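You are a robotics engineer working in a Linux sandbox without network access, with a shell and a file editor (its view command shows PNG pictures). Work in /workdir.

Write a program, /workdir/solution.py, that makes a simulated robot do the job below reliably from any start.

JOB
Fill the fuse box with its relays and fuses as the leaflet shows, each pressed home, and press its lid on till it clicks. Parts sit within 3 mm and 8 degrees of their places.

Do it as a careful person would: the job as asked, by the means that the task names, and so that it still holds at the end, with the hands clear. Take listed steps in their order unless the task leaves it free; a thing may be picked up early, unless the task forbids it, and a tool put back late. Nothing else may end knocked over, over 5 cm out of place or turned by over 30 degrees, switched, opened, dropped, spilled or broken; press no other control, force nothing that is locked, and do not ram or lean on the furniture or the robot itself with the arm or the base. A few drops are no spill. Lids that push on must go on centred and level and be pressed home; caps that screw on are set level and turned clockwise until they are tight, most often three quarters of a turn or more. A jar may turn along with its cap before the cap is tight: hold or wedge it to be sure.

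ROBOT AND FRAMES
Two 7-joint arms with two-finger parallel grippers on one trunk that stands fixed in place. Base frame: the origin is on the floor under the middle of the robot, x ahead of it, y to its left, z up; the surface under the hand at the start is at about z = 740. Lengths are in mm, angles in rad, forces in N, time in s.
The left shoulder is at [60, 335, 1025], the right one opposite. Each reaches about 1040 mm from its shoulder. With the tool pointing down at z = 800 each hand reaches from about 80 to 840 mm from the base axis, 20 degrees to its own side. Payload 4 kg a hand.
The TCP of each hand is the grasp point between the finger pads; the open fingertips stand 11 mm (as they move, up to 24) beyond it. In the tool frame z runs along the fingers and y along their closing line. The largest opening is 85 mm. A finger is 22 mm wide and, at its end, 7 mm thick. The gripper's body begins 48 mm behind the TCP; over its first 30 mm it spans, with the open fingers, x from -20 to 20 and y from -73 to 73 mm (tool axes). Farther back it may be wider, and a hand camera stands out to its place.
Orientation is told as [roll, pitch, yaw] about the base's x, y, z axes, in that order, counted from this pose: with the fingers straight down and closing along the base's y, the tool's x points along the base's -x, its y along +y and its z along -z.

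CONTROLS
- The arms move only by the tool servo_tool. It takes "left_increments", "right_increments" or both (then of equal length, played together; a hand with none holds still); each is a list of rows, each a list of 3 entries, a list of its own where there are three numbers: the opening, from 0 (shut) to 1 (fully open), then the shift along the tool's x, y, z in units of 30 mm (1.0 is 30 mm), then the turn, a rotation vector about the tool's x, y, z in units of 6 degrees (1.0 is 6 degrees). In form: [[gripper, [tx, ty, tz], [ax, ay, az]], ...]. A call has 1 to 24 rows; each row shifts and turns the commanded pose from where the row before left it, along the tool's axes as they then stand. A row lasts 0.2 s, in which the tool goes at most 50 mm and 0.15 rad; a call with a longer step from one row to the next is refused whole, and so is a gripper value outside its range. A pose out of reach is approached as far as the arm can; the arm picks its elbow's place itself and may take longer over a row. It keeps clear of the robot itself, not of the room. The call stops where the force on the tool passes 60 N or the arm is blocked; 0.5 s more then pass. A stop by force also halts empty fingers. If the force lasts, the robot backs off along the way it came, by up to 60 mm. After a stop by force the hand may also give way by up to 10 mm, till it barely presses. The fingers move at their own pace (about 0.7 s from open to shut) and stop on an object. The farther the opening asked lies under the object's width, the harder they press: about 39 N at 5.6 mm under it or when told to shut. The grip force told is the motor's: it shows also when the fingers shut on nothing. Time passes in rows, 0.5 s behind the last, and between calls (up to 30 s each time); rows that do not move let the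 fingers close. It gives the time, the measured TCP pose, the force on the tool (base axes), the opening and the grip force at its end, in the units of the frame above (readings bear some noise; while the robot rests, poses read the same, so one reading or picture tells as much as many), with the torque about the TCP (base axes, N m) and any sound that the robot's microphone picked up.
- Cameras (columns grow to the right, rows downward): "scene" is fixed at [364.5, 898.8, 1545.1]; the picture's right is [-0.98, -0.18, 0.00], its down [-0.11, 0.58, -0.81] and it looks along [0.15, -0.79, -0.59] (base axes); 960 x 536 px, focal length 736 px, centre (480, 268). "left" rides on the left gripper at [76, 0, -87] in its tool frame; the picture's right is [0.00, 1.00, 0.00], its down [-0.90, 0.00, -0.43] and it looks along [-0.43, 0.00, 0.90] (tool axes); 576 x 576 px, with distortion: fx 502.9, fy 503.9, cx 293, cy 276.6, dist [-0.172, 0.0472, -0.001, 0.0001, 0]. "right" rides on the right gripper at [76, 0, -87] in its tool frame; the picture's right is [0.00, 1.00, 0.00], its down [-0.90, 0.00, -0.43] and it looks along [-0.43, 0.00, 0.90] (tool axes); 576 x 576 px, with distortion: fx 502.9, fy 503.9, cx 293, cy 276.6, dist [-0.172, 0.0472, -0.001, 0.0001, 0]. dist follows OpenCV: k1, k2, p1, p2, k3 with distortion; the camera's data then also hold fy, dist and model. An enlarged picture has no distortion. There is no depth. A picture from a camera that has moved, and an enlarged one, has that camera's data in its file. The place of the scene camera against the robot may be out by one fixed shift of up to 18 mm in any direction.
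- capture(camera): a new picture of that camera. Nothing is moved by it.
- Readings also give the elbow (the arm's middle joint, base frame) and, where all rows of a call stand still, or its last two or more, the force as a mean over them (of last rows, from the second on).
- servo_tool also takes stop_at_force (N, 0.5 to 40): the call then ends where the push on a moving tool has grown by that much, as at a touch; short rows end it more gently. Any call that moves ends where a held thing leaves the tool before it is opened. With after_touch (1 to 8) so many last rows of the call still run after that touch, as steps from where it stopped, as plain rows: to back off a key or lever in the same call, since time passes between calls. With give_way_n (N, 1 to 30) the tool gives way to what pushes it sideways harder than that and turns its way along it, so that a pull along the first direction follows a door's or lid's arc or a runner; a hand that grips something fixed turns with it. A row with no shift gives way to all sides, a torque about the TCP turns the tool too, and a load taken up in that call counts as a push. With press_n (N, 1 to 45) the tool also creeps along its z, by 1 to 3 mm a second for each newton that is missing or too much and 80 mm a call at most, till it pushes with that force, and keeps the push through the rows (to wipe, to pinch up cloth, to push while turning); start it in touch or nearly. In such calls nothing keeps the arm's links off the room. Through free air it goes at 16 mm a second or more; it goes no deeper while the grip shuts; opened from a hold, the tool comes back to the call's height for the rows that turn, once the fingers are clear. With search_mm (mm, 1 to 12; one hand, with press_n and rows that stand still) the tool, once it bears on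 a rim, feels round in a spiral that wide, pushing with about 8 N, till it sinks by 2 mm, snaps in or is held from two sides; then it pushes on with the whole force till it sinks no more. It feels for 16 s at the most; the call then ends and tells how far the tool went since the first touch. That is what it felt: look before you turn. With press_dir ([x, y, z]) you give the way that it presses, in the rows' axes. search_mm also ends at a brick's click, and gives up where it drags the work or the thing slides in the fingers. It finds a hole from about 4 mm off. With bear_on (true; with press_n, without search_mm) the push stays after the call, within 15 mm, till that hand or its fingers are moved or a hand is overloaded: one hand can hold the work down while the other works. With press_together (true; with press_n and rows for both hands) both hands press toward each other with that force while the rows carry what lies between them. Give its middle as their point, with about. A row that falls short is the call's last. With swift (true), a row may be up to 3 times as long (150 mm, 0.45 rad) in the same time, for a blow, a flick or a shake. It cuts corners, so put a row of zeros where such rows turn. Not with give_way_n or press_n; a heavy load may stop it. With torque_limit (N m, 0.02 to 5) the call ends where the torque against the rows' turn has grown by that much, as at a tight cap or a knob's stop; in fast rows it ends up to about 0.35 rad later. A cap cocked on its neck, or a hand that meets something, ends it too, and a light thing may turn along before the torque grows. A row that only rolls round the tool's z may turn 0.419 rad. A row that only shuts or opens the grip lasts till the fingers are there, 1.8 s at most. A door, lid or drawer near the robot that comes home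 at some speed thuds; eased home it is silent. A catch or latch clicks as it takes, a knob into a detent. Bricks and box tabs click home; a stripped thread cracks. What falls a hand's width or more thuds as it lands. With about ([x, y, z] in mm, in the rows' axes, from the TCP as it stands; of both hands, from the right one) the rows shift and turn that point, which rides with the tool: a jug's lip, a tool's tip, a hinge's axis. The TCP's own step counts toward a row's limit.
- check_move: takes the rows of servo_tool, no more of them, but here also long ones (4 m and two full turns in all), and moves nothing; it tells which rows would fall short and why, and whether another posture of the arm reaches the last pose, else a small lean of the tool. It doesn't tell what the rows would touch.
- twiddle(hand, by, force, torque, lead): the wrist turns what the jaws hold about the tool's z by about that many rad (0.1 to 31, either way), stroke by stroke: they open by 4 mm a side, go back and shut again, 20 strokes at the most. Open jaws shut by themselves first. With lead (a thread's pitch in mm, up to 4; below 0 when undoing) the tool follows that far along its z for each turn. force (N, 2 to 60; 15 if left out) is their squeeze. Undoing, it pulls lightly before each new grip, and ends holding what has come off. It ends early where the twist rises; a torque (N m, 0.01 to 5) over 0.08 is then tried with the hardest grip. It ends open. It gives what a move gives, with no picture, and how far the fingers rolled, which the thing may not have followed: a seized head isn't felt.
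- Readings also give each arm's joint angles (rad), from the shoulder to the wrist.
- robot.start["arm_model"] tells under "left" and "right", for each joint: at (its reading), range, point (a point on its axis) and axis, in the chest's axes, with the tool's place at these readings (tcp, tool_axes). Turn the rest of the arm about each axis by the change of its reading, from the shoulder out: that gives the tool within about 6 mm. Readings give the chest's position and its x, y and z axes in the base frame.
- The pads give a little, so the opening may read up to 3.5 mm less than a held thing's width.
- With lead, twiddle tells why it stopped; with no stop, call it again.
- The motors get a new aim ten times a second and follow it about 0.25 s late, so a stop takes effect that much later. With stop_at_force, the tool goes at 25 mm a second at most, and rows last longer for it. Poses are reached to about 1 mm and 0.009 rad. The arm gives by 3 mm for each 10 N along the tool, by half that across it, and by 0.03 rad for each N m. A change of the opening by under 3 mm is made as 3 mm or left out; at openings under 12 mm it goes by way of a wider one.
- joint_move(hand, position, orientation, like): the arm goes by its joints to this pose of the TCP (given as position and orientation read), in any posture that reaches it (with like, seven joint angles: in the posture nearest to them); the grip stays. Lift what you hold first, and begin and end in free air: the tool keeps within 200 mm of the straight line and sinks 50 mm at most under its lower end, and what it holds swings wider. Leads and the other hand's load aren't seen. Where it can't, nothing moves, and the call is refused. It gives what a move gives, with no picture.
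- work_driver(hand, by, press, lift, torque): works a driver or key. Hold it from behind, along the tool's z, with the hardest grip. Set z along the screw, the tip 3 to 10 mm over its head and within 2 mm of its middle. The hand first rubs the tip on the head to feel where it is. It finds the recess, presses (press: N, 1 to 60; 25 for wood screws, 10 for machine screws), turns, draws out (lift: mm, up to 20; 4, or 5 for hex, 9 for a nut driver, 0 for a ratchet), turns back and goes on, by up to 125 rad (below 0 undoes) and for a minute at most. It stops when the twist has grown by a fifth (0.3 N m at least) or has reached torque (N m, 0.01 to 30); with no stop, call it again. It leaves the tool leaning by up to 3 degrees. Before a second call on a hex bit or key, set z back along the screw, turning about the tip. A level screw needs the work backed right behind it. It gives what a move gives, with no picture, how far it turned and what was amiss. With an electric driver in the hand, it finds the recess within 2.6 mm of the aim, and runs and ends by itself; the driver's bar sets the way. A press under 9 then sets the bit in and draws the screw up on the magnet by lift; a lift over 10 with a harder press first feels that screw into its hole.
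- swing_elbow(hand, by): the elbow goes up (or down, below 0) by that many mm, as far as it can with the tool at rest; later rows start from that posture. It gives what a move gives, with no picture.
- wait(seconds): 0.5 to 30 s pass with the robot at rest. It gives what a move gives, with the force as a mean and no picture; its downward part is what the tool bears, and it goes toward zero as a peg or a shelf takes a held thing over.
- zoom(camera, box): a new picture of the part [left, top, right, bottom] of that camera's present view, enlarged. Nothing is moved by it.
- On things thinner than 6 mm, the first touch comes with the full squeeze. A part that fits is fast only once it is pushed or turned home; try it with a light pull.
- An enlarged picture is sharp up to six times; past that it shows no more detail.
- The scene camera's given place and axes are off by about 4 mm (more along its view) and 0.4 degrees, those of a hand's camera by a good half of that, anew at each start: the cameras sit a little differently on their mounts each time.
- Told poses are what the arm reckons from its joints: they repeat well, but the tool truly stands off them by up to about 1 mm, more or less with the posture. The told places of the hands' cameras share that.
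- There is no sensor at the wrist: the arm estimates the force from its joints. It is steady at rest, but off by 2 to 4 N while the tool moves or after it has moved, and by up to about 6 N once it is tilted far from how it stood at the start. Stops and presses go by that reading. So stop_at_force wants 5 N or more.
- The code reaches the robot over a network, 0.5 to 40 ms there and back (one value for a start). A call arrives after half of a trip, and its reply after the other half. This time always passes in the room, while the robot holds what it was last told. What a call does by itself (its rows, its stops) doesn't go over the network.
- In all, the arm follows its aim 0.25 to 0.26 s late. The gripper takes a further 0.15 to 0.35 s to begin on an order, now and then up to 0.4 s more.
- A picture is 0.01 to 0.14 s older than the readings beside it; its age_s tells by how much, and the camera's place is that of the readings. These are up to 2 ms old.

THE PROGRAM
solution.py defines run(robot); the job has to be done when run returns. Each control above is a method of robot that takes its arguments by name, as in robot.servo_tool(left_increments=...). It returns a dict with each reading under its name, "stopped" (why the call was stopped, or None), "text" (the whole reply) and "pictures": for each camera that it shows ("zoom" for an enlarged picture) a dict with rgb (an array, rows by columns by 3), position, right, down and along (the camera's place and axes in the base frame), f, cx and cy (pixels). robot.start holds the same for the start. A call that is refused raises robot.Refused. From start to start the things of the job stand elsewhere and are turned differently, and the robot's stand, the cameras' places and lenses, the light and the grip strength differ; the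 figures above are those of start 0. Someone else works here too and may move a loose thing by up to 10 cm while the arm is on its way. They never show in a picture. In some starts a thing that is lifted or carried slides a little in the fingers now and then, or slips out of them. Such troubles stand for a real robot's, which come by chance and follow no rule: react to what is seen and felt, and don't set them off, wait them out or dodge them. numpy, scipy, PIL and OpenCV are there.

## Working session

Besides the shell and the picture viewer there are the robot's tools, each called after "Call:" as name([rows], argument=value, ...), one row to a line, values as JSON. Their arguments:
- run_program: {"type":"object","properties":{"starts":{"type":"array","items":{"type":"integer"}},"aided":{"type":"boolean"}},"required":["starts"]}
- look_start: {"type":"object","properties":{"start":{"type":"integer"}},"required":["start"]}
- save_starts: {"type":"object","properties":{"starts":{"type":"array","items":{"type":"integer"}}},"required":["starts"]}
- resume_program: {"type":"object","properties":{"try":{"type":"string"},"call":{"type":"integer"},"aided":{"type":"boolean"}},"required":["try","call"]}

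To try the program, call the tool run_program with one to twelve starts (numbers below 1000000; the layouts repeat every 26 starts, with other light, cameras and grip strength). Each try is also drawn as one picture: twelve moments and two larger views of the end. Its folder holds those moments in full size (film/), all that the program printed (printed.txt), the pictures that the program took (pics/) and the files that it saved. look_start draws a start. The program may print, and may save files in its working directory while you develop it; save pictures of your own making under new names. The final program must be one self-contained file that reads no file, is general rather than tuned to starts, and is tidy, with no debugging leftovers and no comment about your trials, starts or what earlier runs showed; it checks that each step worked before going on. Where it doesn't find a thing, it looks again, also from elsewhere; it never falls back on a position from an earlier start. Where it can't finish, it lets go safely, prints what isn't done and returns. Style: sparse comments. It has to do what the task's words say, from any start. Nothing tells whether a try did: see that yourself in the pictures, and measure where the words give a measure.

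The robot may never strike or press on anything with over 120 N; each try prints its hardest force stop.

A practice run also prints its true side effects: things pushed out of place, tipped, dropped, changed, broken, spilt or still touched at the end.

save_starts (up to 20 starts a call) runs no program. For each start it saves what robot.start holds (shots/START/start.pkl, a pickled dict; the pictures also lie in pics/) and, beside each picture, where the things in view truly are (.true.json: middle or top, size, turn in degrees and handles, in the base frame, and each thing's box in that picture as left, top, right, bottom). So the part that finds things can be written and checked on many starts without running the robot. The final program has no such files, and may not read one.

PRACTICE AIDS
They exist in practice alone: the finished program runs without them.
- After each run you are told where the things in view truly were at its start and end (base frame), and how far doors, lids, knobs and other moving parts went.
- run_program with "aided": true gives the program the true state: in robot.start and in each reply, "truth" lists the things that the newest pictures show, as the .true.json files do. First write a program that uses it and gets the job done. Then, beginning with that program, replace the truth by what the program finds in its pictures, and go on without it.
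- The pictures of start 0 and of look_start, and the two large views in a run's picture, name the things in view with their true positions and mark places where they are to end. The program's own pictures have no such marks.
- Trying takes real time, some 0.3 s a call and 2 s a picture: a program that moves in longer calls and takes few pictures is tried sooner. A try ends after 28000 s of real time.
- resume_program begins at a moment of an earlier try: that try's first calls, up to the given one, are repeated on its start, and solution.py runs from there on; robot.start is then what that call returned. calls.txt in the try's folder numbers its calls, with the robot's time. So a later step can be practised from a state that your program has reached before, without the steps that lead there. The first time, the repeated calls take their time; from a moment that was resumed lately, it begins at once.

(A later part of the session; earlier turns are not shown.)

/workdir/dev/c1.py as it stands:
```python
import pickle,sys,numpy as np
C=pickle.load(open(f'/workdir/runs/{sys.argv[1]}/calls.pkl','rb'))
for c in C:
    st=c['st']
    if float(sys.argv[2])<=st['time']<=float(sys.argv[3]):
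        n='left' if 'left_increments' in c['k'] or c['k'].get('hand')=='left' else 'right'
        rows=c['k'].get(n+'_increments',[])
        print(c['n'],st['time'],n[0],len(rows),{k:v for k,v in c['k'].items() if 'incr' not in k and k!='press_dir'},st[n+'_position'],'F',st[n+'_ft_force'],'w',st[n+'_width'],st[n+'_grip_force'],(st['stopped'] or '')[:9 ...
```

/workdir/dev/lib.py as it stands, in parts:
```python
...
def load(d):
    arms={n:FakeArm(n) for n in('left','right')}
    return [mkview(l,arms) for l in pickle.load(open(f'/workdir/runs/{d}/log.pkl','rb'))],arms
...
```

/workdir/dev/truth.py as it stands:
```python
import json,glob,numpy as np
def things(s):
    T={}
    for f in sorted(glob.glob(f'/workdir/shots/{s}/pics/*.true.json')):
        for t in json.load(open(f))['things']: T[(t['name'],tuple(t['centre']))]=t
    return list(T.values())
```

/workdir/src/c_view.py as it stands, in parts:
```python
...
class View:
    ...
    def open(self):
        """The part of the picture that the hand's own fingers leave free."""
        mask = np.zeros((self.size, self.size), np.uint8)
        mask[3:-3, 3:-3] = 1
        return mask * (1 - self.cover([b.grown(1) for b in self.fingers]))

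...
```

```bash
cd /workdir; cat src/e_parts.py
```

```text
# ---------------------------------------------------------------- the parts

@dataclass(eq=False)
class Kind:
    """A part's frame lies in the middle of its body and is turned like the kit's once it is seated."""
    name: str
    half: np.ndarray
    pin_length: float = 0.0
    pins: tuple = ()
    sunk: float = 0.0
    mark: tuple = ()
    trim: str = "metal"

    @cached_property
    def blocks(self):
        ends = np.array([np.array([x, y, 0]) + side * way * width / 2 for x, y, way, width in self.pins for side in (-1, 1)])
        body = Block(Pose([0, 0, 0]), self.half)
        if not self.pins:
            return [body, LID_HANDLE]
        low, high = ends.min(0) - 0.4, ends.max(0) + 0.4
        return [body, block((low[0], high[0]), (low[1], high[1]), (-self.half[2] - self.pin_length, -self.half[2]))]

    @cached_property
    def skin(self):
        """Points all over the body and the pins."""
        grid = np.stack(np.meshgrid(*[np.linspace(-1, 1, int(20 * h / self.radius) + 3) for h in self.half]), -1).reshape(-1, 3)
        pins = [np.array([x, y, -self.half[2] - t * self.pin_length]) + way * s * width
                for x, y, way, width in self.pins for t in (0.3, 0.6, 1) for s in (-0.45, 0, 0.45)]
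        return np.vstack([grid[np.abs(grid).max(1) == 1] * self.half] + pins)

    @cached_property
    def likenesses(self):
        """The turns that leave the body looking much the same."""
        turns = Rotation.create_group("O").as_matrix().round()
        return turns[np.abs(np.abs(turns) @ self.half - self.half).max(1) < 1.6]

    @property
    def radius(self):
        return np.linalg.norm(self.half)


CUBE = Kind("cube relay", np.array([14, 14, 12.5]), 11, ((8, 0, Y, 6.3), (0, 8.4, X, 6.3), (0, -8.4, X, 6.3), (-8, 0, X, 6.3)),
            mark=(-11.2, 0, 2.7, 23))
SLIM = Kind("slim relay", np.array([11.5, 7.5, 12.5]), 11,
            ((7.15, 4.15, X, 4.8), (7.15, -4.15, X, 4.8), (1.2, 0, Y, 6.3), (-6.5, 0, X, 6.3)), mark=(-8.7, 0, 2.7, 10.4))
LARGE = Kind("large fuse", np.array([4.5, 14.5, 10.8]), 12.7, ((0, 8.1, Y, 8), (0, -8.1, Y, 8)), sunk=4.6)
SMALL = Kind("small fuse", np.array([9.55, 2.55, 6.15]), 6.5, ((4.7, 0, X, 5.2), (-4.7, 0, X, 5.2)), sunk=2.9)
LID = Kind("lid", np.array([68.5, 98.5, 20.5]), sunk=10, mark=(-37.5, 0, 20, 70.5), trim="yellow")
LID_HANDLE = block((-9, 9), (-28, 28), (20.5, 34.5))

# The leaflet's steps: kind, colour and place on the fuse box.
STEPS = [[(CUBE, colour, 43.2, y) for colour, y in zip(("black", "dark green", "black", "grey"), (66, 22, -22, -66))],
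         [(SLIM, "blue", 0.2, 76), (SLIM, "brown", 0.2, -76)],
         [(LARGE, "orange", 0.2, 40), (LARGE, "red", 0.2, 0), (LARGE, "green", 0.2, -40)],
         [(SMALL, colour, -38.8, y) for colour, y in
          zip(("red", "blue", "yellow", "white", "red", "purple", "blue"), range(75, -76, -25))]]


@dataclass(eq=False)
class Part:
    kind: Kind
    colour: str
    place: tuple = (0, 0)
    pose: Pose = None
    match: float = 0.0
    lead: float = 0.0
    lost: bool = False
    seated: bool = False

    def blocks(self, pose=None):
        return [b.at(pose or self.pose) for b in self.kind.blocks]

    def __str__(self):
        return f"{self.colour} {self.kind.name}"


# ---------------------------------------------------------------- colours

# Colour (the table's green is 1), the usual spread of its shading, the share in deep shade and the share in glare.
PAINTS = {"black": ((0.34, 0.34, 0.35), 0.25, 0.4, 0.05), "grey": ((0.95, 0.97, 1.0), 0.13, 0.5, 0.05),
          "dark green": ((0.31, 0.71, 0.47), 0.15, 0.5, 0.2), "green": ((0.31, 1.04, 0.5), 0.15, 0.4, 0.3),
          "blue": ((0.35, 0.67, 1.22), 0.15, 0.4, 0.3), "brown": ((0.77, 0.52, 0.37), 0.15, 0.4, 0.2),
          "orange": ((1.45, 0.8, 0.22), 0.15, 0.4, 0.3), "red": ((1.3, 0.33, 0.3), 0.15, 0.4, 0.3),
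          "yellow": ((1.44, 1.23, 0.24), 0.15, 0.4, 0.3), "purple": ((0.9, 0.5, 1.15), 0.15, 0.4, 0.3),
          "white": ((1.46, 1.44, 1.39), 0.13, 0.3, 0.2), "metal": ((1.42, 1.39, 1.35), 0.3, 0.5, 0.1),
          "table": ((0.83, 1.0, 0.895), 0.13, 0.2, 0.0), "board": ((0.36, 0.58, 0.86), 0.18, 0.3, 0.03),
          "holder": ((1.33, 1.33, 1.33), 0.14, 0.1, 0.0), "plain": ((1.1, 1.1, 1.11), 0.3, 0.6, 0.0),
          "shade": ((0.55, 0.57, 0.6), 0.3, 0.4, 0.0)}
PAINT_NAMES = list(PAINTS) + ["any"]
GRID = (140, 140, 36)


def colour_cells(rgb):
    r, g, b = np.moveaxis(rgb, -1, 0)
    index = [(r - g + 1.2) / 0.02, ((r + g) / 2 - b + 1.2) / 0.02, (r + g + b) / 0.18]
    return np.ravel_multi_index([i.astype(np.int32) for i in index], GRID, mode="clip").astype(np.int32)


@cache
def palette():
    """For each paint, how likely each colour cell is."""
    rng, count, table = np.random.default_rng(0), 200_000, np.zeros((len(PAINT_NAMES), np.prod(GRID)), np.float32)
    for row, (colour, spread, shaded, glaring) in zip(table, PAINTS.values()):
        shade = np.where(rng.random(count) < shaded, rng.uniform(0.3, 1, count), np.abs(rng.normal(1, spread, count)))
        glare = rng.exponential(0.025, count) * glaring + (rng.random(count) < glaring) * rng.exponential(0.7, count) ** 2
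        lit = (np.outer(shade, colour) * rng.normal(1, 0.017 if spread < 0.3 else 0.03, (count, 3))) ** 2.2 + glare[:, None]
        seen = np.minimum(lit ** (1 / 2.2), rng.uniform(1.4, 2.1, (count, 1))) + rng.normal(0, 0.012, (count, 3))
        counts = np.bincount(colour_cells(seen), minlength=np.prod(GRID)).reshape(GRID).astype(np.float32)
        row += (0.95 * ndimage.gaussian_filter(counts, 0.7) + 0.05 * ndimage.gaussian_filter(counts, 2.5)).ravel() / count
    table[-1] = table[:-1].mean(0)
    return table


class Reading:
    """A picture set against the known scenery: what each pixel should show, and how likely its colour is there."""

    def __init__(self, view, scenery):
        self.view, self.level = view, 1.0
        names = np.full((view.size, view.size), PAINT_NAMES.index("any"), np.uint8)
        self.depth = np.full(names.shape, 5000, np.float32)
        for shape, paint in scenery:
            window, rays = view.window(shape)
            depth = shape.hit(view.camera.p, rays)
            nearer = depth < self.depth[window]
            names[window][nearer], self.depth[window][nearer] = PAINT_NAMES.index(paint), depth[nearer]
        rgb = self.colours()
        plain = {paint: rgb[::4, ::4][((names == PAINT_NAMES.index(paint)) & (view.open > 0))[::4, ::4]]
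                 for paint in ("table", "board", "holder")}
        levels = np.concatenate([pixels.sum(-1) / sum(PAINTS[paint][0]) for paint, pixels in plain.items()])
        self.level = float(np.percentile(levels, 60) if len(levels) > 1500 else 1.1 * np.mean(rgb))
        self.table, self.cells = plain["table"] / self.level, colour_cells(rgb / self.level)
        slack = int(np.clip(1.1 * view.f / np.median(self.depth), 1, 12))
        self.usual = np.max([palette()[np.roll(names, shift, (0, 1)), self.cells]
                             for shift in ((0, 0), (slack, slack), (slack, -slack), (-slack, slack), (-slack, -slack))], 0)

    def colours(self, window=np.s_[:, :]):
        rgb = cv2.GaussianBlur(self.view.rgb[window].astype(np.float32), (0, 0), 0.7)
        return rgb / self.level / (1 + (self.view.arm.cast - 1) * np.clip((255 - rgb.min(-1, keepdims=True)) / 50, 0, 1))

    def favour(self, paint, against=None, window=np.s_[:, :]):
        """From -1 to 1: how much better the paint explains each pixel than the scenery does."""
        cells = self.cells[window]
        usual = self.usual[window] if against is None else palette()[PAINT_NAMES.index(against), cells]
        own = palette()[PAINT_NAMES.index(paint), cells] + 2e-7
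        usual = np.minimum(usual, 1.5e-3) if paint in ("white", "grey") else usual
        odds = own / (usual + 0.3 * palette()[-1, cells] + 2e-7)
        return np.tanh(np.log(odds) / 2.5) * self.view.open[window]


# ---------------------------------------------------------------- finding a part's pose

@cache
def body_samples(kind):
    """Points on the three faces and nine edges that show from the side of +x, +y and +z."""
    nodes, shares = np.polynomial.legendre.leggauss(4)
    faces, edges = [], []
    for i, j, k in ((0, 1, 2), (1, 2, 0), (2, 0, 1)):
        u, v, w = np.eye(3)[[i, j, k]]
        faces += [[*kind.half * (u + a * v + b * w), i, p * q * kind.half[j] * kind.half[k]]
                  for (a, p), (b, q) in itertools.product(zip(nodes, shares), repeat=2)]
        edges += [[*(kind.half - 0.2) * (t * u + a * v + b * w), i, kind.half[i] / 3 * (0.6 if a == b else 1)]
                  for a, b in ((1, 1), (1, -1), (-1, 1)) for t in np.linspace(-0.8, 0.8, 6)]
    return np.array(faces, np.float32), np.array(edges, np.float32)


@cache
def trim_samples(kind):
    """Points on the faces and edges of the pins and of the mark on the head."""
    faces, edges, length = [], [], kind.pin_length
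    for x, y, way, width in kind.pins:
        root, axis = np.array([x, y, -kind.half[2]]), int(way[1])
        for t in (0.2, 0.5, 0.75):
            faces += [[*root + way * s * width - Z * t * length, 1 - axis, width * length / 6] for s in (-0.25, 0.25)]
            edges += [[*root + way * s * width - Z * t * length, 2, length / 4] for s in (-0.5, 0.5)]
        edges.append([*root - Z * length, axis, width / 2])
    if kind.mark:
        x, _, depth, width = kind.mark
        for y in np.linspace(-0.4, 0.4, 5) * width:
            faces.append([x, y, kind.half[2] + 0.05, 2, 0.6 * depth * width])
            edges += [[x + s * depth, y, kind.half[2] + 0.05, 1, width / 5] for s in (-0.5, 0.5)]
    return np.array(faces, np.float32), np.array(edges, np.float32)


def edge_field(rgb, blur):
    """Thin edges, each given as twice the angle that it runs at."""
    tones = cv2.GaussianBlur(np.sqrt(rgb + 0.1), (0, 0), 0.9) * 300
    dx, dy = (cv2.Sobel(tones, cv2.CV_32F, *order) for order in ((1, 0), (0, 1)))
    strength = np.sqrt(np.sum(dx ** 2 + dy ** 2, -1))
    grain = np.median(strength) + 4
    thin = cv2.Canny(dx.astype(np.int16), dy.astype(np.int16), grain, 1.5 * grain, L2gradient=True) > 0
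    field = np.dstack([np.sum(dy ** 2 - dx ** 2, -1), -2 * np.sum(dx * dy, -1)])
    field *= (thin / (strength ** 2 + (4 * grain) ** 2))[..., None]
    return cv2.GaussianBlur(field, (0, 0), blur) * 2.5 * blur


class Evidence:
    """Patches of several pictures about one place, to judge poses of a part by."""

    def __init__(self, readings, part, place, sharpness, others=()):
        self.kind = kind = part.kind
        reach = kind.radius * 1.25 + kind.pin_length + 6
        size = int(2 * reach * sharpness)
        self.fills, self.lines = (np.zeros((len(readings) * size, size, n), np.float32) for n in (4, 3))
        self.matrices, self.eyes = [], []
        for reading in readings:
            view = reading.view
            zoom = sharpness / view.scale(place)
            warp = np.c_[zoom * np.eye(2), size / 2 - zoom * view.project(place)]
            window = view.window(Block(Pose(place, view.camera.R), np.array([reach + 2, reach + 2, 0])))[0]
            if view.open[window].size == 0 or not view.shows(place + CORNERS * kind.half.min()).any():
                continue
            local = warp + np.c_[np.zeros((2, 2)), zoom * np.array([window[1].start, window[0].start])]

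            def cut(image, how=cv2.INTER_LINEAR, border=cv2.BORDER_CONSTANT):
                image = cv2.GaussianBlur(image, (0, 0), 0.4 / zoom) if zoom < 0.7 and how != cv2.INTER_NEAREST else image
                return cv2.warpAffine(image, local, (size, size), flags=how, borderMode=border)

            depth, taken = reading.depth.copy(), np.zeros(reading.depth.shape, bool)
            for shape in others:
                area, rays = view.window(shape)
                hit = shape.hit(view.camera.p, rays)
                taken[area] |= np.isfinite(hit)
                depth[area] = np.minimum(depth[area], hit)
            maps = [reading.favour(part.colour, None, window), reading.favour(kind.trim, None, window),
                    reading.favour(kind.trim, part.colour, window)]
            maps = cut(np.dstack([np.where(taken[window], np.minimum(m, 0), m) for m in maps]))
            free = cut(view.open[window].astype(np.float32), cv2.INTER_NEAREST)
            edges = edge_field(cut(reading.colours(window), cv2.INTER_CUBIC, cv2.BORDER_REPLICATE).clip(0), 1.7) * free[..., None]
            depth = cut(depth[window], cv2.INTER_NEAREST) * free
            for atlas, layer in ((self.fills, cv2.GaussianBlur(maps, (0, 0), 1.5)), (self.lines, edges)):
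                atlas[len(self.eyes) * size:][1:size - 1, 1:-1] = np.dstack([layer, depth])[1:-1, 1:-1]
            lens = np.r_[warp, [[0, 0, 1]]] @ np.array([[view.f, 0, view.centre[0]], [0, view.f, view.centre[1]], [0, 0, 1]])
            self.matrices.append(lens @ view.camera.R.T)
            self.eyes.append(view.camera.p)
        self.size, self.sharpness, self.count = size, sharpness, len(self.eyes)
        self.matrices, self.eyes = np.array(self.matrices), np.array(self.eyes)
        self.usual = 40 * np.prod(kind.half) ** (2 / 3) * self.count

    def look_up(self, atlas, axes, origin, eye, points):
        x, y, z = np.moveaxis((axes.reshape(-1, 3) @ points.T).reshape(*origin.shape, -1) + origin[..., None], 2, 0)
        rows = np.clip(y / z, 0, self.size - 1) + np.arange(self.count, dtype=np.float32)[:, None] * self.size
        values = cv2.remap(atlas, (x / z).reshape(len(x), -1), rows.reshape(len(x), -1), cv2.INTER_LINEAR).reshape(*x.shape, -1)
        far = np.linalg.norm(eye, axis=-1, keepdims=True)
        return values, values[..., -1] > far - (eye / far) @ points.T - 1.5

    def match(self, pose):
        got, most = self.tally(pose.p[None], pose.R[None], True)
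        return float(got[0] / max(most[0], 0.1 * self.usual))

    def score(self, p, R, trim, penalty, bar=0.0):
        got = in_batches(lambda poses: self.tally(poses.p, poses.R, trim, bar)[0], Pose(p, R), 200)
        return got / self.usual - penalty(p, R)

    def tally(self, p, R, trim, bar=0.0):
        """Per pose: the evidence for it and the evidence that a perfect match would give."""
        half = self.kind.half.astype(np.float32)
        eye = np.einsum("nvi,nij->nvj", self.eyes - p[:, None], R).astype(np.float32)
        axes = (self.matrices @ R[:, None]).astype(np.float32)
        origin = np.einsum("vij,nvj->nvi", self.matrices, p[:, None] - self.eyes).astype(np.float32)
        du, dv = np.moveaxis((axes[:, :, :2] - (origin[..., :2] / origin[..., 2:])[..., None] * axes[:, :, 2:]), 2, 0)
        square = du ** 2 + dv ** 2 + 1e-6
        cos, sin, stretch = (du ** 2 - dv ** 2) / square, 2 * du * dv / square, np.sqrt(square) / origin[..., 2:] / self.sharpness
        facing = np.abs(eye) / np.linalg.norm(eye, axis=-1, keepdims=True)
        per_length = 0.4 * np.sqrt(np.prod(half) ** (2 / 3) * 4)
        got, most = 0, 0
        sets = [(body_samples(self.kind), axes * np.sign(eye)[:, :, None], np.abs(eye))]
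        for k, ((faces, edges), mirrored, sight_from) in enumerate(sets + ([(trim_samples(self.kind), axes, eye)] if trim else [])):
            values, clear = self.look_up(self.fills, mirrored, origin, sight_from, faces[:, :3])
            area, fill = facing[..., faces[:, 3].astype(int)] * faces[:, 4], values[..., k]
            if k:
                before, behind = self.body_along(eye, faces[:, :3])
                area, fill = area * ~before, np.where(behind, values[..., 2], fill) - 0.25
            got += np.sum(area * np.where(clear, fill, np.maximum(fill, 0)), (1, 2))
            most += np.sum(area * np.where(clear, 1, np.maximum(fill, 0)), (1, 2))
            values, clear = self.look_up(self.lines, mirrored, origin, sight_from, edges[:, :3])
            axis = edges[:, 3].astype(int)
            length = per_length * stretch[..., axis] * edges[:, 4] * clear
            if k:
                length *= 0.5 * ~self.body_along(eye, edges[:, :3])[0]
            got += np.sum(length * (values[..., 0] * cos[..., axis] + values[..., 1] * sin[..., axis] - 0.15), (1, 2))
            most += np.sum(length * 0.6, (1, 2))
            got -= 0 if k else bar * most
        return got, most

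    def body_along(self, eye, points):
        """Whether the body lies before and whether it lies behind each point, as seen from the eye."""
        inverse = 1 / (eye[:, :, None] + 1e-6)
        a, b = (-self.kind.half - points) * inverse, (self.kind.half - points) * inverse
        enter, leave = np.minimum(a, b).max(-1), np.maximum(a, b).min(-1)
        return (enter < leave) & (enter > 0), (enter < leave) & (enter <= 0)


def evolve(score, p, R, schedule, rng):
    """Moves each of the best poses toward the best of its random neighbours, round after round."""
    shares = unit(np.log(8.5 / np.arange(1, 9))) ** 2
    for keep, shift, twist in schedule:
        if keep < len(p):
            best = np.argsort(-score(p, R))[:keep]
            p, R = p[best], R[best]
        steps = rng.normal(size=(len(p), 16, 6)) * np.repeat([shift, twist], 3)
        steps = np.concatenate([steps, -steps, 0 * steps[:, :1]], 1)
        marks = score((p[:, None] + steps[..., :3]).reshape(-1, 3),
                      turn(steps[..., 3:].reshape(-1, 3)) @ np.repeat(R, 33, 0)).reshape(len(p), -1)
        step = shares @ np.take_along_axis(steps, np.argsort(-marks, 1)[:, :8, None], 1)
        p, R = p + step[:, :3], turn(step[:, 3:]) @ R
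    order = np.argsort(-score(p, R))
    return p[order], R[order]
```

```bash
cd /workdir; python dev/j1.py 023_start7 right 200 330; python dev/c1.py 023_start7 262 310 | cut -c1-260; echo; python dev/j1.py 023_start4 left 1440 1600
```

```text
t x y z tilt | swivel model | span | bend q6 | roll q7 | q1..q5 jm rows
  218   554   -58   902    23    38    25   479    43    51   -11    -4    -1    43   -57    99    67     0    24
  223   683   195   883    41    48    21   655    47    60  -137  -132    31    67   -52    55    89     0    20
  228   708   170   853    35    56    25   653    34    45    12    28    16    71   -59    55    68     0    24
  234   729   148   826    39    53    28   701    52    52   144   154    12    78   -54    35    23     0    24
  239   724   152   798    39    54    28   701    51    51   143   153    13    81   -53    36    22     0     5
  244   726   151   841    39    52    28   705    55    55   145   153    14    77   -52    33    20     0     3
  250   450   -12   868    65   102    31   416    38    40  -112     5   -37   102   -95   111    68     0    24
  252   413   -33   848    68   107    31   389    40    41  -146   -22   -43   109   -94   116    70     0     6
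  272   419   -89   870    68   110    31   394    45    49  -137   -28   -49   109   -98   115    61     0     6
  273   425  -144   892    68   112    30   408    51    58  -129   -33   -55   108  -103   113    54     0     4
  276   418  -169   898    58    99    31   400    47    55   -91    -7   -57    94   -98   114    49     0    24
  277   416  -169   934    60   100    31   406    52    57   -86    -7   -57    91  -102   113    44     0     3
  280   409  -188   970    59    98    32   423    59    62   -71    -2   -58    86  -104   110    36     0     5
  286   404  -206   998    56    94    33   441    65    67   -57     2   -59    80  -104   106    30     0     3
  289   406  -217  1038    57    94    34   467    73    72   -51     3   -59    77  -106   101    25     0     6
  294   401  -400   970     0    11    39   430    70    61   117    89   -45    14   -40   109    10     1     0
  296   380  -400   931     0    11    37   391    62    52   119    90   -44    15   -38   117    12     0     3
  309   416   -63   867    68    88    31   390    42    31  -139   -44   -47    94   -83   116    43     0    24
  313   426   -26   896    27    61    28   500    52    60   -55   -25   -16    60   -77    94    37     0     8
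  315   422   -41   876    46    72    30   437    38    42   -90   -31   -32    72   -81   107    39     0     5
  330   642   -70   870     0    57    28   658    76    85   -51   -40     4    66   -63    53    54     0    18
110 263.5 l 3 {} [417.6, 49.0, 865.7] F [-2.9, 0.2, -0.6] w 39.5 0.0  {"left joints allow a turn about the tool's z of": [2.793, -5.585], 'stops so far': 1}
111 264.2 l 1 {} [417.6, 49.0, 865.7] F [-2.8, 0.1, -0.5] w 39.5 0.1  {"left joints allow a turn about the tool's z of": [2.793, -5.585], 'stops so far': 1}
112 265.7 l 5 {} [416.7, 32.6, 859.7] F [-3.3, 1.0, -0.6] w 39.5 0.0  {"left joints allow a turn about the tool's z of": [2.793, -5.585], 'stops so far': 1}
113 267.3 l 5 {'stop_at_force': 8} [414.6, 19.4, 853.4] F [-2.8, 0.3, -0.6] w 39.5 0.0  {"left joints allow a turn about the tool's z of": [2.793, -5.585], 'stops so far': 1}
114 268.6 l 1 {} [414.5, 19.4, 853.5] F [-3.2, 0.4, -0.6] w 28.1 28.1  {"left joints allow a turn about the tool's z of": [2.793, -5.585], 'stops so far': 1}
115 270.0 r 1 {} [413.3, -33.0, 847.5] F [1.8, 0.8, 2.3] w 35.0 0.0  {"right joints allow a turn about the tool's z of": [5.585, -2.793], 'stops so far': 1}
116 271.7 r 6 {} [419.3, -89.0, 869.5] F [2.3, 0.3, 2.4] w 35.0 0.1  {"right joints allow a turn about the tool's z of": [5.585, -2.618], 'stops so far': 1}
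117 273.1 r 4 {} [425.4, -144.1, 892.0] F [1.4, 0.9, 2.4] w 35.0 0.0  {"right joints allow a turn about the tool's z of": [5.585, -2.618], 'stops so far': 1}
118 275.6 r 24 {} [417.5, -168.6, 897.6] F [2.6, -0.9, 2.1] w 35.0 0.0 stopped in row 6 (right hand): the arm was blocked; the commanded pose is now the measured {"right joints allow a turn about the tool's z of": [4.887, -3.316], 'the right forearm leant on s
119 277.4 r 3 {} [415.7, -169.2, 934.0] F [2.2, 0.3, 1.4] w 35.0 0.0 stopped in row 3 (right hand): the arm was blocked (upper arm on something outside); the c {"right joints allow a turn about the tool's z of": [4.887, -3.491], 'the right upper arm leant on s
120 278.7 r 24 {} [412.7, -180.2, 933.3] F [1.3, 0.6, 2.0] w 35.0 0.1 stopped in row 4 (right hand): the arm was blocked; the commanded pose is now the measured {"right joints allow a turn about the tool's z of": [4.712, -3.665], 'the right upper arm leant on 
121 279.6 r 3 {} [410.7, -182.6, 953.0] F [1.5, -0.9, 1.0] w 35.0 0.0 stopped in row 2 (right hand): the arm was blocked (upper arm on something outside); the c {"right joints allow a turn about the tool's z of": [4.538, -3.665], 'the right upper arm leant on 
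122 280.5 r 5 {} [408.9, -188.0, 969.6] F [2.1, -0.2, 1.3] w 35.0 0.1 stopped in row 3 (right hand): the arm was blocked (upper arm on something outside); the c {"right joints allow a turn about the tool's z of": [4.538, -3.665], 'the right upper arm leant on 
123 281.6 r 0 {'hand': 'right', 'position': [400.0, -400.0, 970.0], 'orientation': [0.0, 0.0, 1.5707963267948963], 'like': [-0.3, 0.65, -1.0, 1.45, 0.5, 1.2173049741751754, -2.039133074690677]} [407.1, -189.9, 966.2] F [1.7, 0.0, 1.6] w 35.0 0.0 stopped (right
124 282.8 r 23 {} [405.1, -194.0, 963.8] F [1.8, -0.1, 1.5] w 35.0 0.0 stopped in row 4 (right hand): the arm was blocked (upper arm on something outside); the c {"right joints allow a turn about the tool's z of": [4.363, -3.84], 'the right upper arm leant on 
125 283.6 r 3 {} [405.4, -198.4, 980.3] F [1.9, 0.5, 0.2] w 35.0 0.1 stopped in row 2 (right hand): the arm was blocked (upper arm on something outside); the c {"right joints allow a turn about the tool's z of": [4.363, -3.84], 'the right upper arm leant on so
126 284.7 r 23 {} [403.2, -198.9, 978.7] F [1.6, -0.2, 0.4] w 35.0 0.1 stopped in row 3 (right hand): the arm was blocked (upper arm on something outside); the c {"right joints allow a turn about the tool's z of": [4.363, -3.84], 'the right upper arm leant on 
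127 285.6 r 3 {} [404.3, -205.6, 998.3] F [2.1, 0.4, 0.6] w 35.0 0.0 stopped in row 2 (right hand): the arm was blocked (upper arm on something outside); the c {"right joints allow a turn about the tool's z of": [4.363, -3.84], 'the right upper arm leant on so
128 286.7 r 22 {} [403.0, -206.5, 996.1] F [2.2, 0.4, 1.1] w 35.0 0.0 stopped in row 3 (right hand): the arm was blocked (upper arm on something outside); the c {"right joints allow a turn about the tool's z of": [4.363, -3.84], 'the right upper arm leant on s
129 287.6 r 3 {} [403.8, -213.0, 1011.3] F [1.2, -0.2, 1.4] w 35.0 0.1 stopped in row 2 (right hand): the arm was blocked (upper arm on something outside); the c {"right joints allow a turn about the tool's z of": [4.189, -3.84], 'the right upper arm leant on 
130 289.4 r 6 {} [406.5, -217.0, 1037.7] F [1.4, 0.3, 3.1] w 35.0 0.0 stopped in row 3 (right hand): the arm was blocked (upper arm on something outside); the c {"right joints allow a turn about the tool's z of": [4.189, -3.84], 'the right upper arm leant on s
131 294.4 r 0 {'hand': 'right', 'position': [400.0, -400.0, 970.0], 'orientation': [0.0, 0.0, 1.5707963267948963], 'like': [-0.3, 0.65, -1.0, 1.45, 0.5, 1.2173049741751754, -2.039133074690677]} [400.6, -400.3, 969.8] F [1.5, 0.4, -0.6] w 35.0 0.0  {'hardest pr
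132 295.6 r 3 {} [379.5, -399.7, 930.9] F [-0.2, 0.3, -0.6] w 35.0 0.1  {"right joints allow a turn about the tool's z of": [1.571, -5.76], 'hardest press of base, trunk or arm so far': '64 N', 'stops so far': 14}
133 297.3 l 6 {} [414.5, 19.0, 969.9] F [-2.6, 0.2, -1.1] w 28.1 27.9  {"left joints allow a turn about the tool's z of": [3.142, -5.236], 'hardest press of base, trunk or arm so far': '64 N', 'stops so far': 14}
134 302.7 l 24 {} [413.1, 24.5, 845.8] F [-2.4, 0.7, -1.2] w 28.1 28.1  {"left joints allow a turn about the tool's z of": [6.109, -2.094], 'hardest press of base, trunk or arm so far': '64 N', 'stops so far': 14}
135 303.4 l 1 {} [412.6, 25.0, 845.7] F [-2.8, 0.5, -0.9] w 28.1 27.7  {"left joints allow a turn about the tool's z of": [6.109, -2.094], 'hardest press of base, trunk or arm so far': '64 N', 'stops so far': 14}
136 309.3 r 24 {} [416.4, -62.6, 867.3] F [2.6, -0.8, 1.1] w 85.1 0.0  {"right joints allow a turn about the tool's z of": [5.585, -2.793], 'hardest press of base, trunk or arm so far': '64 N', 'stops so far': 14}

t x y z tilt | swivel model | span | bend q6 | roll q7 | q1..q5 jm rows
 1456   391   -20   839    42     2    11   508    70    63   -97   -92    70    46    -1    95    46     0    18
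 1458   460    28   806     1    17    24   517    52    48   -53   -45    23    45   -23    92    21     0     8
 1463   462    28   773     1    15    25   507    47    43   -59   -48    25    47   -20    94    23     0     5
 1468   461    28   818     1    17    24   513    52    48   -55   -47    23    43   -23    93    22     0     3
 1472   413    22   846    33    15    29   460    38    43  -114   -95     5    41   -22   104   -28     0    16
 1502   427    52   897    33    13    30   474    48    52  -116   -96     2    35   -21   101   -27     0     6
 1505   378   400   929     0     1    37   388    62    51  -119   -78   -16    11    -4   118     1     0    12
 1546   500   146   889     1    28    28   503    59    58    39    40    -4    39   -44    94    31     0    24
 1549   564    14   846     2    51    26   600    63    73   131   119     7    61   -59    71    53     0    15
 1552   477    19   836    44    31    18   364    52    63    33    37    26    48   -43   122   108     0     8
 1554   478    21   804    44    32    19   350    53    63    26    32    25    52   -41   125   118     0     3
 1558   477    20   772    44    33    20   351    56    65    21    28    26    57   -39   125   122     0     5
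 1562   477    20   824    44    32    19   350    51    62    30    35    24    49   -43   125   114     0     3
 1567   432    24   854    53    50    30   313    23    15   118   174   -28    60   -61   131   176     0    24
 1569   432    24   970    53    44    31   339    13    -3    52   166   -36    43   -74   126   169     0     6
```

```bash
cd /workdir; python - <<'E'
import pickle,numpy as np
s=pickle.load(open('shots/0/start.pkl','rb'))
import pprint
pprint.pprint(s['arm_model'],width=200)
E
cat dev/lib.py; cat dev/stub.py; ls dev
```

```text
{'left': {'at': [-0.01082, 0.56339, -0.67405, 1.31476, 0.34627, 1.38003, 2.49024],
          'axis': [[0.0, 0.0, -1.0], [-0.0108, 0.9999, 0.0], [0.534, 0.0058, 0.8455], [0.5192, 0.787, -0.3333], [0.7807, -0.5954, -0.1895], [0.6064, 0.7952, -0.0002], [-0.0001, -0.0001, -1.0]],
          'point': [[60.0, 330.0, -128.4], [59.9, 335.4, 0.0], [172.2, 343.0, 177.9], [281.2, 339.2, 357.9], [440.7, 210.0, 320.5], [523.3, 146.8, 300.4], [523.1, 146.7, 133.0]],
          'range': [[-3.05433, 3.05433], [-2.19911, 2.19911], [-3.05433, 3.05433], [0.03491, 2.53073], [-3.05433, 3.05433], [-2.04204, 2.04204], [-3.05433, 3.05433]],
          'slides': [False, False, False, False, False, False, False],
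          'tcp': [523.1, 146.6, -9.1],
          'tool_axes': [[-1.0, 0.0001, 0.0001], [0.0001, 1.0, -0.0001], [-0.0001, -0.0001, -1.0]]},
 'right': {'at': [-0.66846, 0.69866, -1.43082, 1.61181, 0.69691, 1.44845, 2.32024],
           'axis': [[0.0, 0.0, 1.0], [0.6198, 0.7848, 0.0], [-0.5048, 0.3986, -0.7657], [-0.5085, 0.5794, 0.6369], [-0.6762, -0.7267, 0.1211], [-0.7321, 0.6812, -0.0002], [-0.0008, -0.0005, 1.0]],
           'point': [[60.0, -330.0, -128.4], [56.7, -334.2, 0.0], [158.9, -423.1, 161.1], [261.9, -503.3, 326.2], [399.6, -348.1, 305.1], [471.1, -271.0, 292.2], [471.1, -270.8, 124.8]],
           'range': [[-3.05433, 3.05433], [-2.19911, 2.19911], [-3.05433, 3.05433], [0.03491, 2.53073], [-3.05433, 3.05433], [-2.04204, 2.04204], [-3.05433, 3.05433]],
           'slides': [False, False, False, False, False, False, False],
           'tcp': [471.2, -270.7, -17.3],
           'tool_axes': [[-1.0, 0.0001, -0.0008], [0.0001, 1.0, 0.0005], [0.0008, 0.0005, -1.0]]}}
import glob,sys,pickle,json
import numpy as np
np.set_printoptions(precision=2,suppress=True,linewidth=200)
for f in sorted(glob.glob('/workdir/src/*.py')): exec(compile(open(f).read(),f,'exec'))
sys.path.insert(0,'/workdir/dev')
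from truth import things
class Rb: start=pickle.load(open('/workdir/shots/0/start.pkl','rb'))
exec(open('/workdir/dev/dbg.py').read())
def undist(p):
    K=np.array([[p['f'],0,p['cx']-.5],[0,p['fy'],p['cy']-.5],[0,0,1]]); K2=K.copy(); K2[1,1]=p['f']
    q=dict(p); q['rgb']=cv2.undistort(p['rgb'],K,np.array(p['dist']),None,K2); return q
class FakeArm(Arm):
    def __init__(s,name): s.name=name; s.side=1 if name=='left' else -1; s.shoulder=np.array([60.,335*s.side,1025]); s.mount_error=np.zeros(6); s.cast=np.ones(3,np.float32)
    pose=None; width=85
def mkview(l,arms):
    a=arms[l['arm']]; a.pose=Pose(*l['tool']); a.width=l['width']
    v=View(dict(rgb=l['rgb'],f=l['f'],cx=l['centre'][0]+.5,cy=l['centre'][1]+.5),a); v.tag=l['tag']
    return v
def load(d):
    arms={n:FakeArm(n) for n in('left','right')}
    return [mkview(l,arms) for l in pickle.load(open(f'/workdir/runs/{d}/log.pkl','rb'))],arms
def sheet(ims,out,cols,size=None):
    ims=[cv2.resize(i,(size,size),interpolation=cv2.INTER_AREA) if size else i for i in ims]
    while len(ims)%cols: ims.append(ims[0]*0)
    cv2.imwrite('/workdir/view/'+out,np.vstack([np.hstack(ims[i:i+cols]) for i in range(0,len(ims),cols)])[...,::-1])
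__name__='x'; exec(open('/workdir/dev/q1.py').read())
import traceback
class Stub:
    Refused=KeyError
    def __init__(s):
        s.P={'left':Pose([523,147,1015],DOWN),'right':Pose([471,-270,1007],DOWN)}; s.W={'left':85,'right':85}; s.t=0; s.want=0; s.A={n:FakeArm(n) for n in s.P}; s.q={'left':2.49,'right':2.32}; s.start=s.state(); s.pics=0
    def state(s,**k):
        d={'time':round(s.t,1),'stopped':None,**k}
        for n,P in s.P.items(): d.update({n+'_position':P.p,n+'_orientation':Rotation.from_matrix(P.R@DOWN).as_euler('xyz'),n+'_width':s.W[n],n+'_ft_force':[0,0,0],n+'_grip_force':0,n+'_joint angles':[0]*6+[s.q[n]]})
        return d
    def servo_tool(s,**k):
        for n in s.P:
            for g,t,r in k.get(n+'_increments',[]):
                assert np.linalg.norm(t)*30<50 and np.linalg.norm(r)*np.radians(6)<.15
                P=s.P[n]=s.P[n]@Pose(np.array(t)*30,turn(np.array(r)*np.radians(6))); s.t+=.2
                sp,b,ro=s.A[n].posture(P.p,P.R); q=s.A[n].side*ro; s.q[n]=q+2*np.pi*np.round((s.q[n]-q)/2/np.pi)
                if sp>730 or abs(s.q[n])>3.2 or b>120: print('   !! limit',n,P.p,round(sp),round(b),round(s.q[n],2)); s.q[n]=q
                s.W[n]=g*85 if g else (s.W[n] if s.W[n]==s.want.get(n) else s.want[n])
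        s.t+=.5
        return s.state(heard='snap' if k.get('stop_at_force',0)>(35 if s.t%2<1 else 29) else None,stopped='sank' if 'search_mm' in k else None)
    def joint_move(s,hand,position,orientation,like):
        s.P[hand]=Pose(position,Rotation.from_euler('xyz',orientation).as_matrix()@DOWN); s.q[hand]=like[6]; return s.state()
Arm.look=lambda self,*a: setattr(self.rig.robot,'pics',self.rig.robot.pics+1)
Scene.read=lambda *a,**k: []
Scene.refine=lambda self,r,part,guess,*a,**k:(guess,1,1)
SHOW=lambda *a:0
Job.measure_load=Job.measure_box=Job.measure_lid=lambda *a:0
_g=Job.grasp
def grasp(self,arm,part,final,way,hold,*a): self.rig.robot.want[arm.name]=hold.width-.1; return _g(self,arm,part,final,way,hold,*a)
Job.grasp=grasp
_D=DEBUG
if len(sys.argv)>2: DEBUG=lambda *a: _D(*a) if any(w in str(a[0]) for w in('TROUBLE','STUCK','travel','change')) else 0
for s in map(int,sys.argv[1:]):
    rb=Stub(); rb.want={}; job=Job(rb); job.scene=fastscene(s)[0]; t=time.time()
    job.survey=lambda:job.park(job.rig.left)
    try: job.work()
    except Exception: traceback.print_exc()
    print(s,'robot time',round(rb.t),'pics',rb.pics,'cpu',round(time.time()-t),[str(p) for p in job.scene.parts+[job.scene.lid] if not p.seated],flush=True)
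all.sh
ba0.py
base0.py
base1.py
brief.sh
c1.py
cal.py
dbg.py
e1.py
e10.py
e2.py
e3.py
e4.py
e5.py
e6.py
e7.py
e8.py
e9.py
ed.py
ins.sh
j1.py
lib.py
m1.py
m2.py
main.py
mk.sh
obs0.pkl
own1.py
p1.py
q1.py
q2.py
q3.py
s1.py
sheet.py
snap.py
sol0.pkl
stub.py
truth.py
```

```bash
cd /workdir; python - <<'E'
import pickle,glob
C=pickle.load(open('runs/023_start7/calls.pkl','rb'))
for c in C:
    st=c['st']
    if 270<st['time']<283: print(st['time'],st['right_elbow'],{k:v for k,v in st.items() if not k.startswith(('left_','right_','chest','time'))})
for d in sorted(glob.glob('runs/02[0-9]_start*')):
    try: C=pickle.load(open(d+'/calls.pkl','rb'))
    except Exception: continue
    print(d,{k:v for k,v in C[-1]['st'].items() if not k.startswith(('left','right','chest','stopped'))})
E
ls runs/023_start7 runs/023_start7/film; ls shots/7 shots/7/pics
```

```text
271.7 [311.1, -642.0, 895.8] {'stopped': None, "right joints allow a turn about the tool's z of": [5.585, -2.618], 'stops so far': 1}
273.1 [280.0, -666.8, 901.0] {'stopped': None, "right joints allow a turn about the tool's z of": [5.585, -2.618], 'stops so far': 1}
275.6 [278.0, -690.0, 1004.0] {'stopped': 'stopped in row 6 (right hand): the arm was blocked; the commanded pose is now the measured one', "right joints allow a turn about the tool's z of": [4.887, -3.316], 'the right forearm leant on something, up to 37 N': '', 'stops so far': 2, 'stopped in row 6 (right hand)': 'the arm was blocked; the commanded pose is now the measured one'}
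277.4 [278.9, -689.9, 1024.9] {'stopped': 'stopped in row 3 (right hand): the arm was blocked (upper arm on something outside); the commanded pose is now the measured one', "right joints allow a turn about the tool's z of": [4.887, -3.491], 'the right upper arm leant on something, up to 60 N': '', 'hardest press of base, trunk or arm so far': '55 N', 'stops so far': 3, 'stopped in row 3 (right hand)': 'the arm was blocked (upper arm on something outside); the commanded pose is now the measured one'}
278.7 [271.0, -693.1, 1055.9] {'stopped': 'stopped in row 4 (right hand): the arm was blocked; the commanded pose is now the measured one', "right joints allow a turn about the tool's z of": [4.712, -3.665], 'the right upper arm leant on something, up to 21 N': '', 'hardest press of base, trunk or arm so far': '55 N', 'stops so far': 4, 'stopped in row 4 (right hand)': 'the arm was blocked; the commanded pose is now the measured one'}
279.6 [269.0, -693.9, 1059.9] {'stopped': 'stopped in row 2 (right hand): the arm was blocked (upper arm on something outside); the commanded pose is now the measured one', "right joints allow a turn about the tool's z of": [4.538, -3.665], 'the right upper arm leant on something, up to 60 N': '', 'hardest press of base, trunk or arm so far': '55 N', 'stops so far': 5, 'stopped in row 2 (right hand)': 'the arm was blocked (upper arm on something outside); the commanded pose is now the measured one'}
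280.5 [269.0, -694.0, 1061.0] {'stopped': 'stopped in row 3 (right hand): the arm was blocked (upper arm on something outside); the commanded pose is now the measured one', "right joints allow a turn about the tool's z of": [4.538, -3.665], 'the right upper arm leant on something, up to 68 N': '', 'hardest press of base, trunk or arm so far': '64 N', 'stops so far': 6, 'stopped in row 3 (right hand)': 'the arm was blocked (upper arm on something outside); the commanded pose is now the measured one'}
281.6 [268.9, -693.2, 1067.0] {'stopped': 'stopped (right hand): the arm was blocked; the commanded pose is now the measured one', 'the right upper arm leant on something, up to 46 N': '', 'hardest press of base, trunk or arm so far': '64 N', 'stops so far': 7, 'stopped (right hand)': 'the arm was blocked; the commanded pose is now the measured one'}
282.8 [266.0, -693.2, 1083.9] {'stopped': 'stopped in row 4 (right hand): the arm was blocked (upper arm on something outside); the commanded pose is now the measured one', "right joints allow a turn about the tool's z of": [4.363, -3.84], 'the right upper arm leant on something, up to 38 N': '', 'hardest press of base, trunk or arm so far': '64 N', 'stops so far': 8, 'stopped in row 4 (right hand)': 'the arm was blocked (upper arm on something outside); the commanded pose is now the measured one'}
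runs/020_start1 {'time': 1700.4}
runs/020_start19 {'time': 1701.9}
runs/020_start8 {'time': 770.8, 'the right tool went since the first touch': [-7.2, 6.0, -0.8]}
runs/020_start9 {'time': 181.6, 'the right tool went since the first touch': [0.6, 1.7, -0.1]}
runs/021_start0 {'time': 601.1}
runs/021_start10 {'time': 540.9}
runs/021_start11 {'time': 485.9}
runs/021_start12 {'time': 576.3}
runs/021_start13 {'time': 593.5}
runs/021_start14 {'time': 514.8}
runs/021_start15 {'time': 839.5}
runs/021_start2 {'time': 495.4}
runs/021_start3 {'time': 543.1}
runs/021_start5 {'time': 523.0}
runs/021_start6 {'time': 680.6}
runs/021_start7 {'time': 645.1}
runs/022_start15 {'time': 181.9}
runs/022_start16 {'time': 150.0}
runs/022_start17 {'time': 165.7}
runs/022_start18 {'time': 157.5}
runs/022_start20 {'time': 150.5}
runs/023_start0 {'time': 1483.5}
runs/023_start1 {'time': 1846.2}
runs/023_start13 {'time': 1757.1}
runs/023_start15 {'time': 1767.1}
runs/023_start19 {'time': 1801.8}
runs/023_start21 {'time': 2018.4}
runs/023_start22 {'time': 1709.4}
runs/023_start25 {'time': 1605.9}
runs/023_start4 {'time': 1654.9}
runs/023_start7 {'time': 1782.0, 'hardest press of base, trunk or arm so far': '64 N', 'stops so far': 14}
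runs/023_start8 {'time': 1864.5}
runs/023_start9 {'time': 1690.2}
runs/023_start7:
calls.pkl
calls.txt
crops0.jpg
crops1.jpg
debug.txt
film
film.png
pics
printed.txt
snaps.pkl
solution.py

runs/023_start7/film:
00_0s.png
01_46s.png
02_135s.png
03_193s.png
04_277s.png
05_439s.png
06_605s.png
07_925s.png
08_1083s.png
09_1277s.png
10_1571s.png
11_1782s.png
shots/7:
pics
start.pkl

shots/7/pics:
000_left.json
000_left.png
000_left.true.json
000_right.json
000_right.png
000_right.true.json
000_scene.json
000_scene.png
000_scene.true.json
```

View /workdir/runs/023_start7/film/04_277s.png

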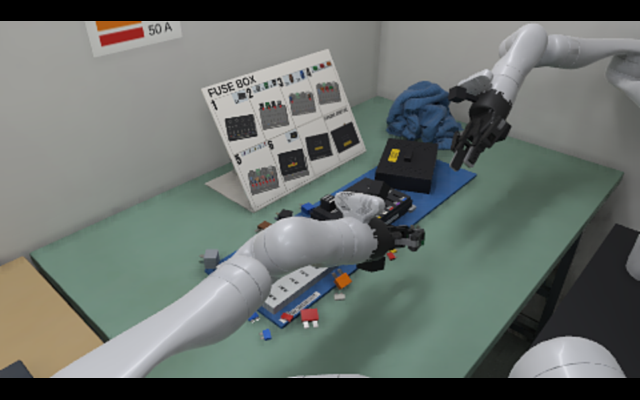

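```bash
cd /workdir; python - <<'E'
import cv2,numpy as np
ims=[cv2.resize(cv2.imread(f'shots/{s}/pics/000_scene.png'),(480,268),interpolation=cv2.INTER_AREA) for s in range(26)]
for k,i in enumerate(ims): cv2.putText(i,str(k),(4,20),0,.7,(0,0,255),2)
ims+= [ims[0]*0]*2
cv2.imwrite('view/scenes.jpg',np.vstack([np.hstack(ims[i:i+4]) for i in range(0,28,4)]))
E
```

```text
(no output)
```

View /workdir/view/scenes.jpg

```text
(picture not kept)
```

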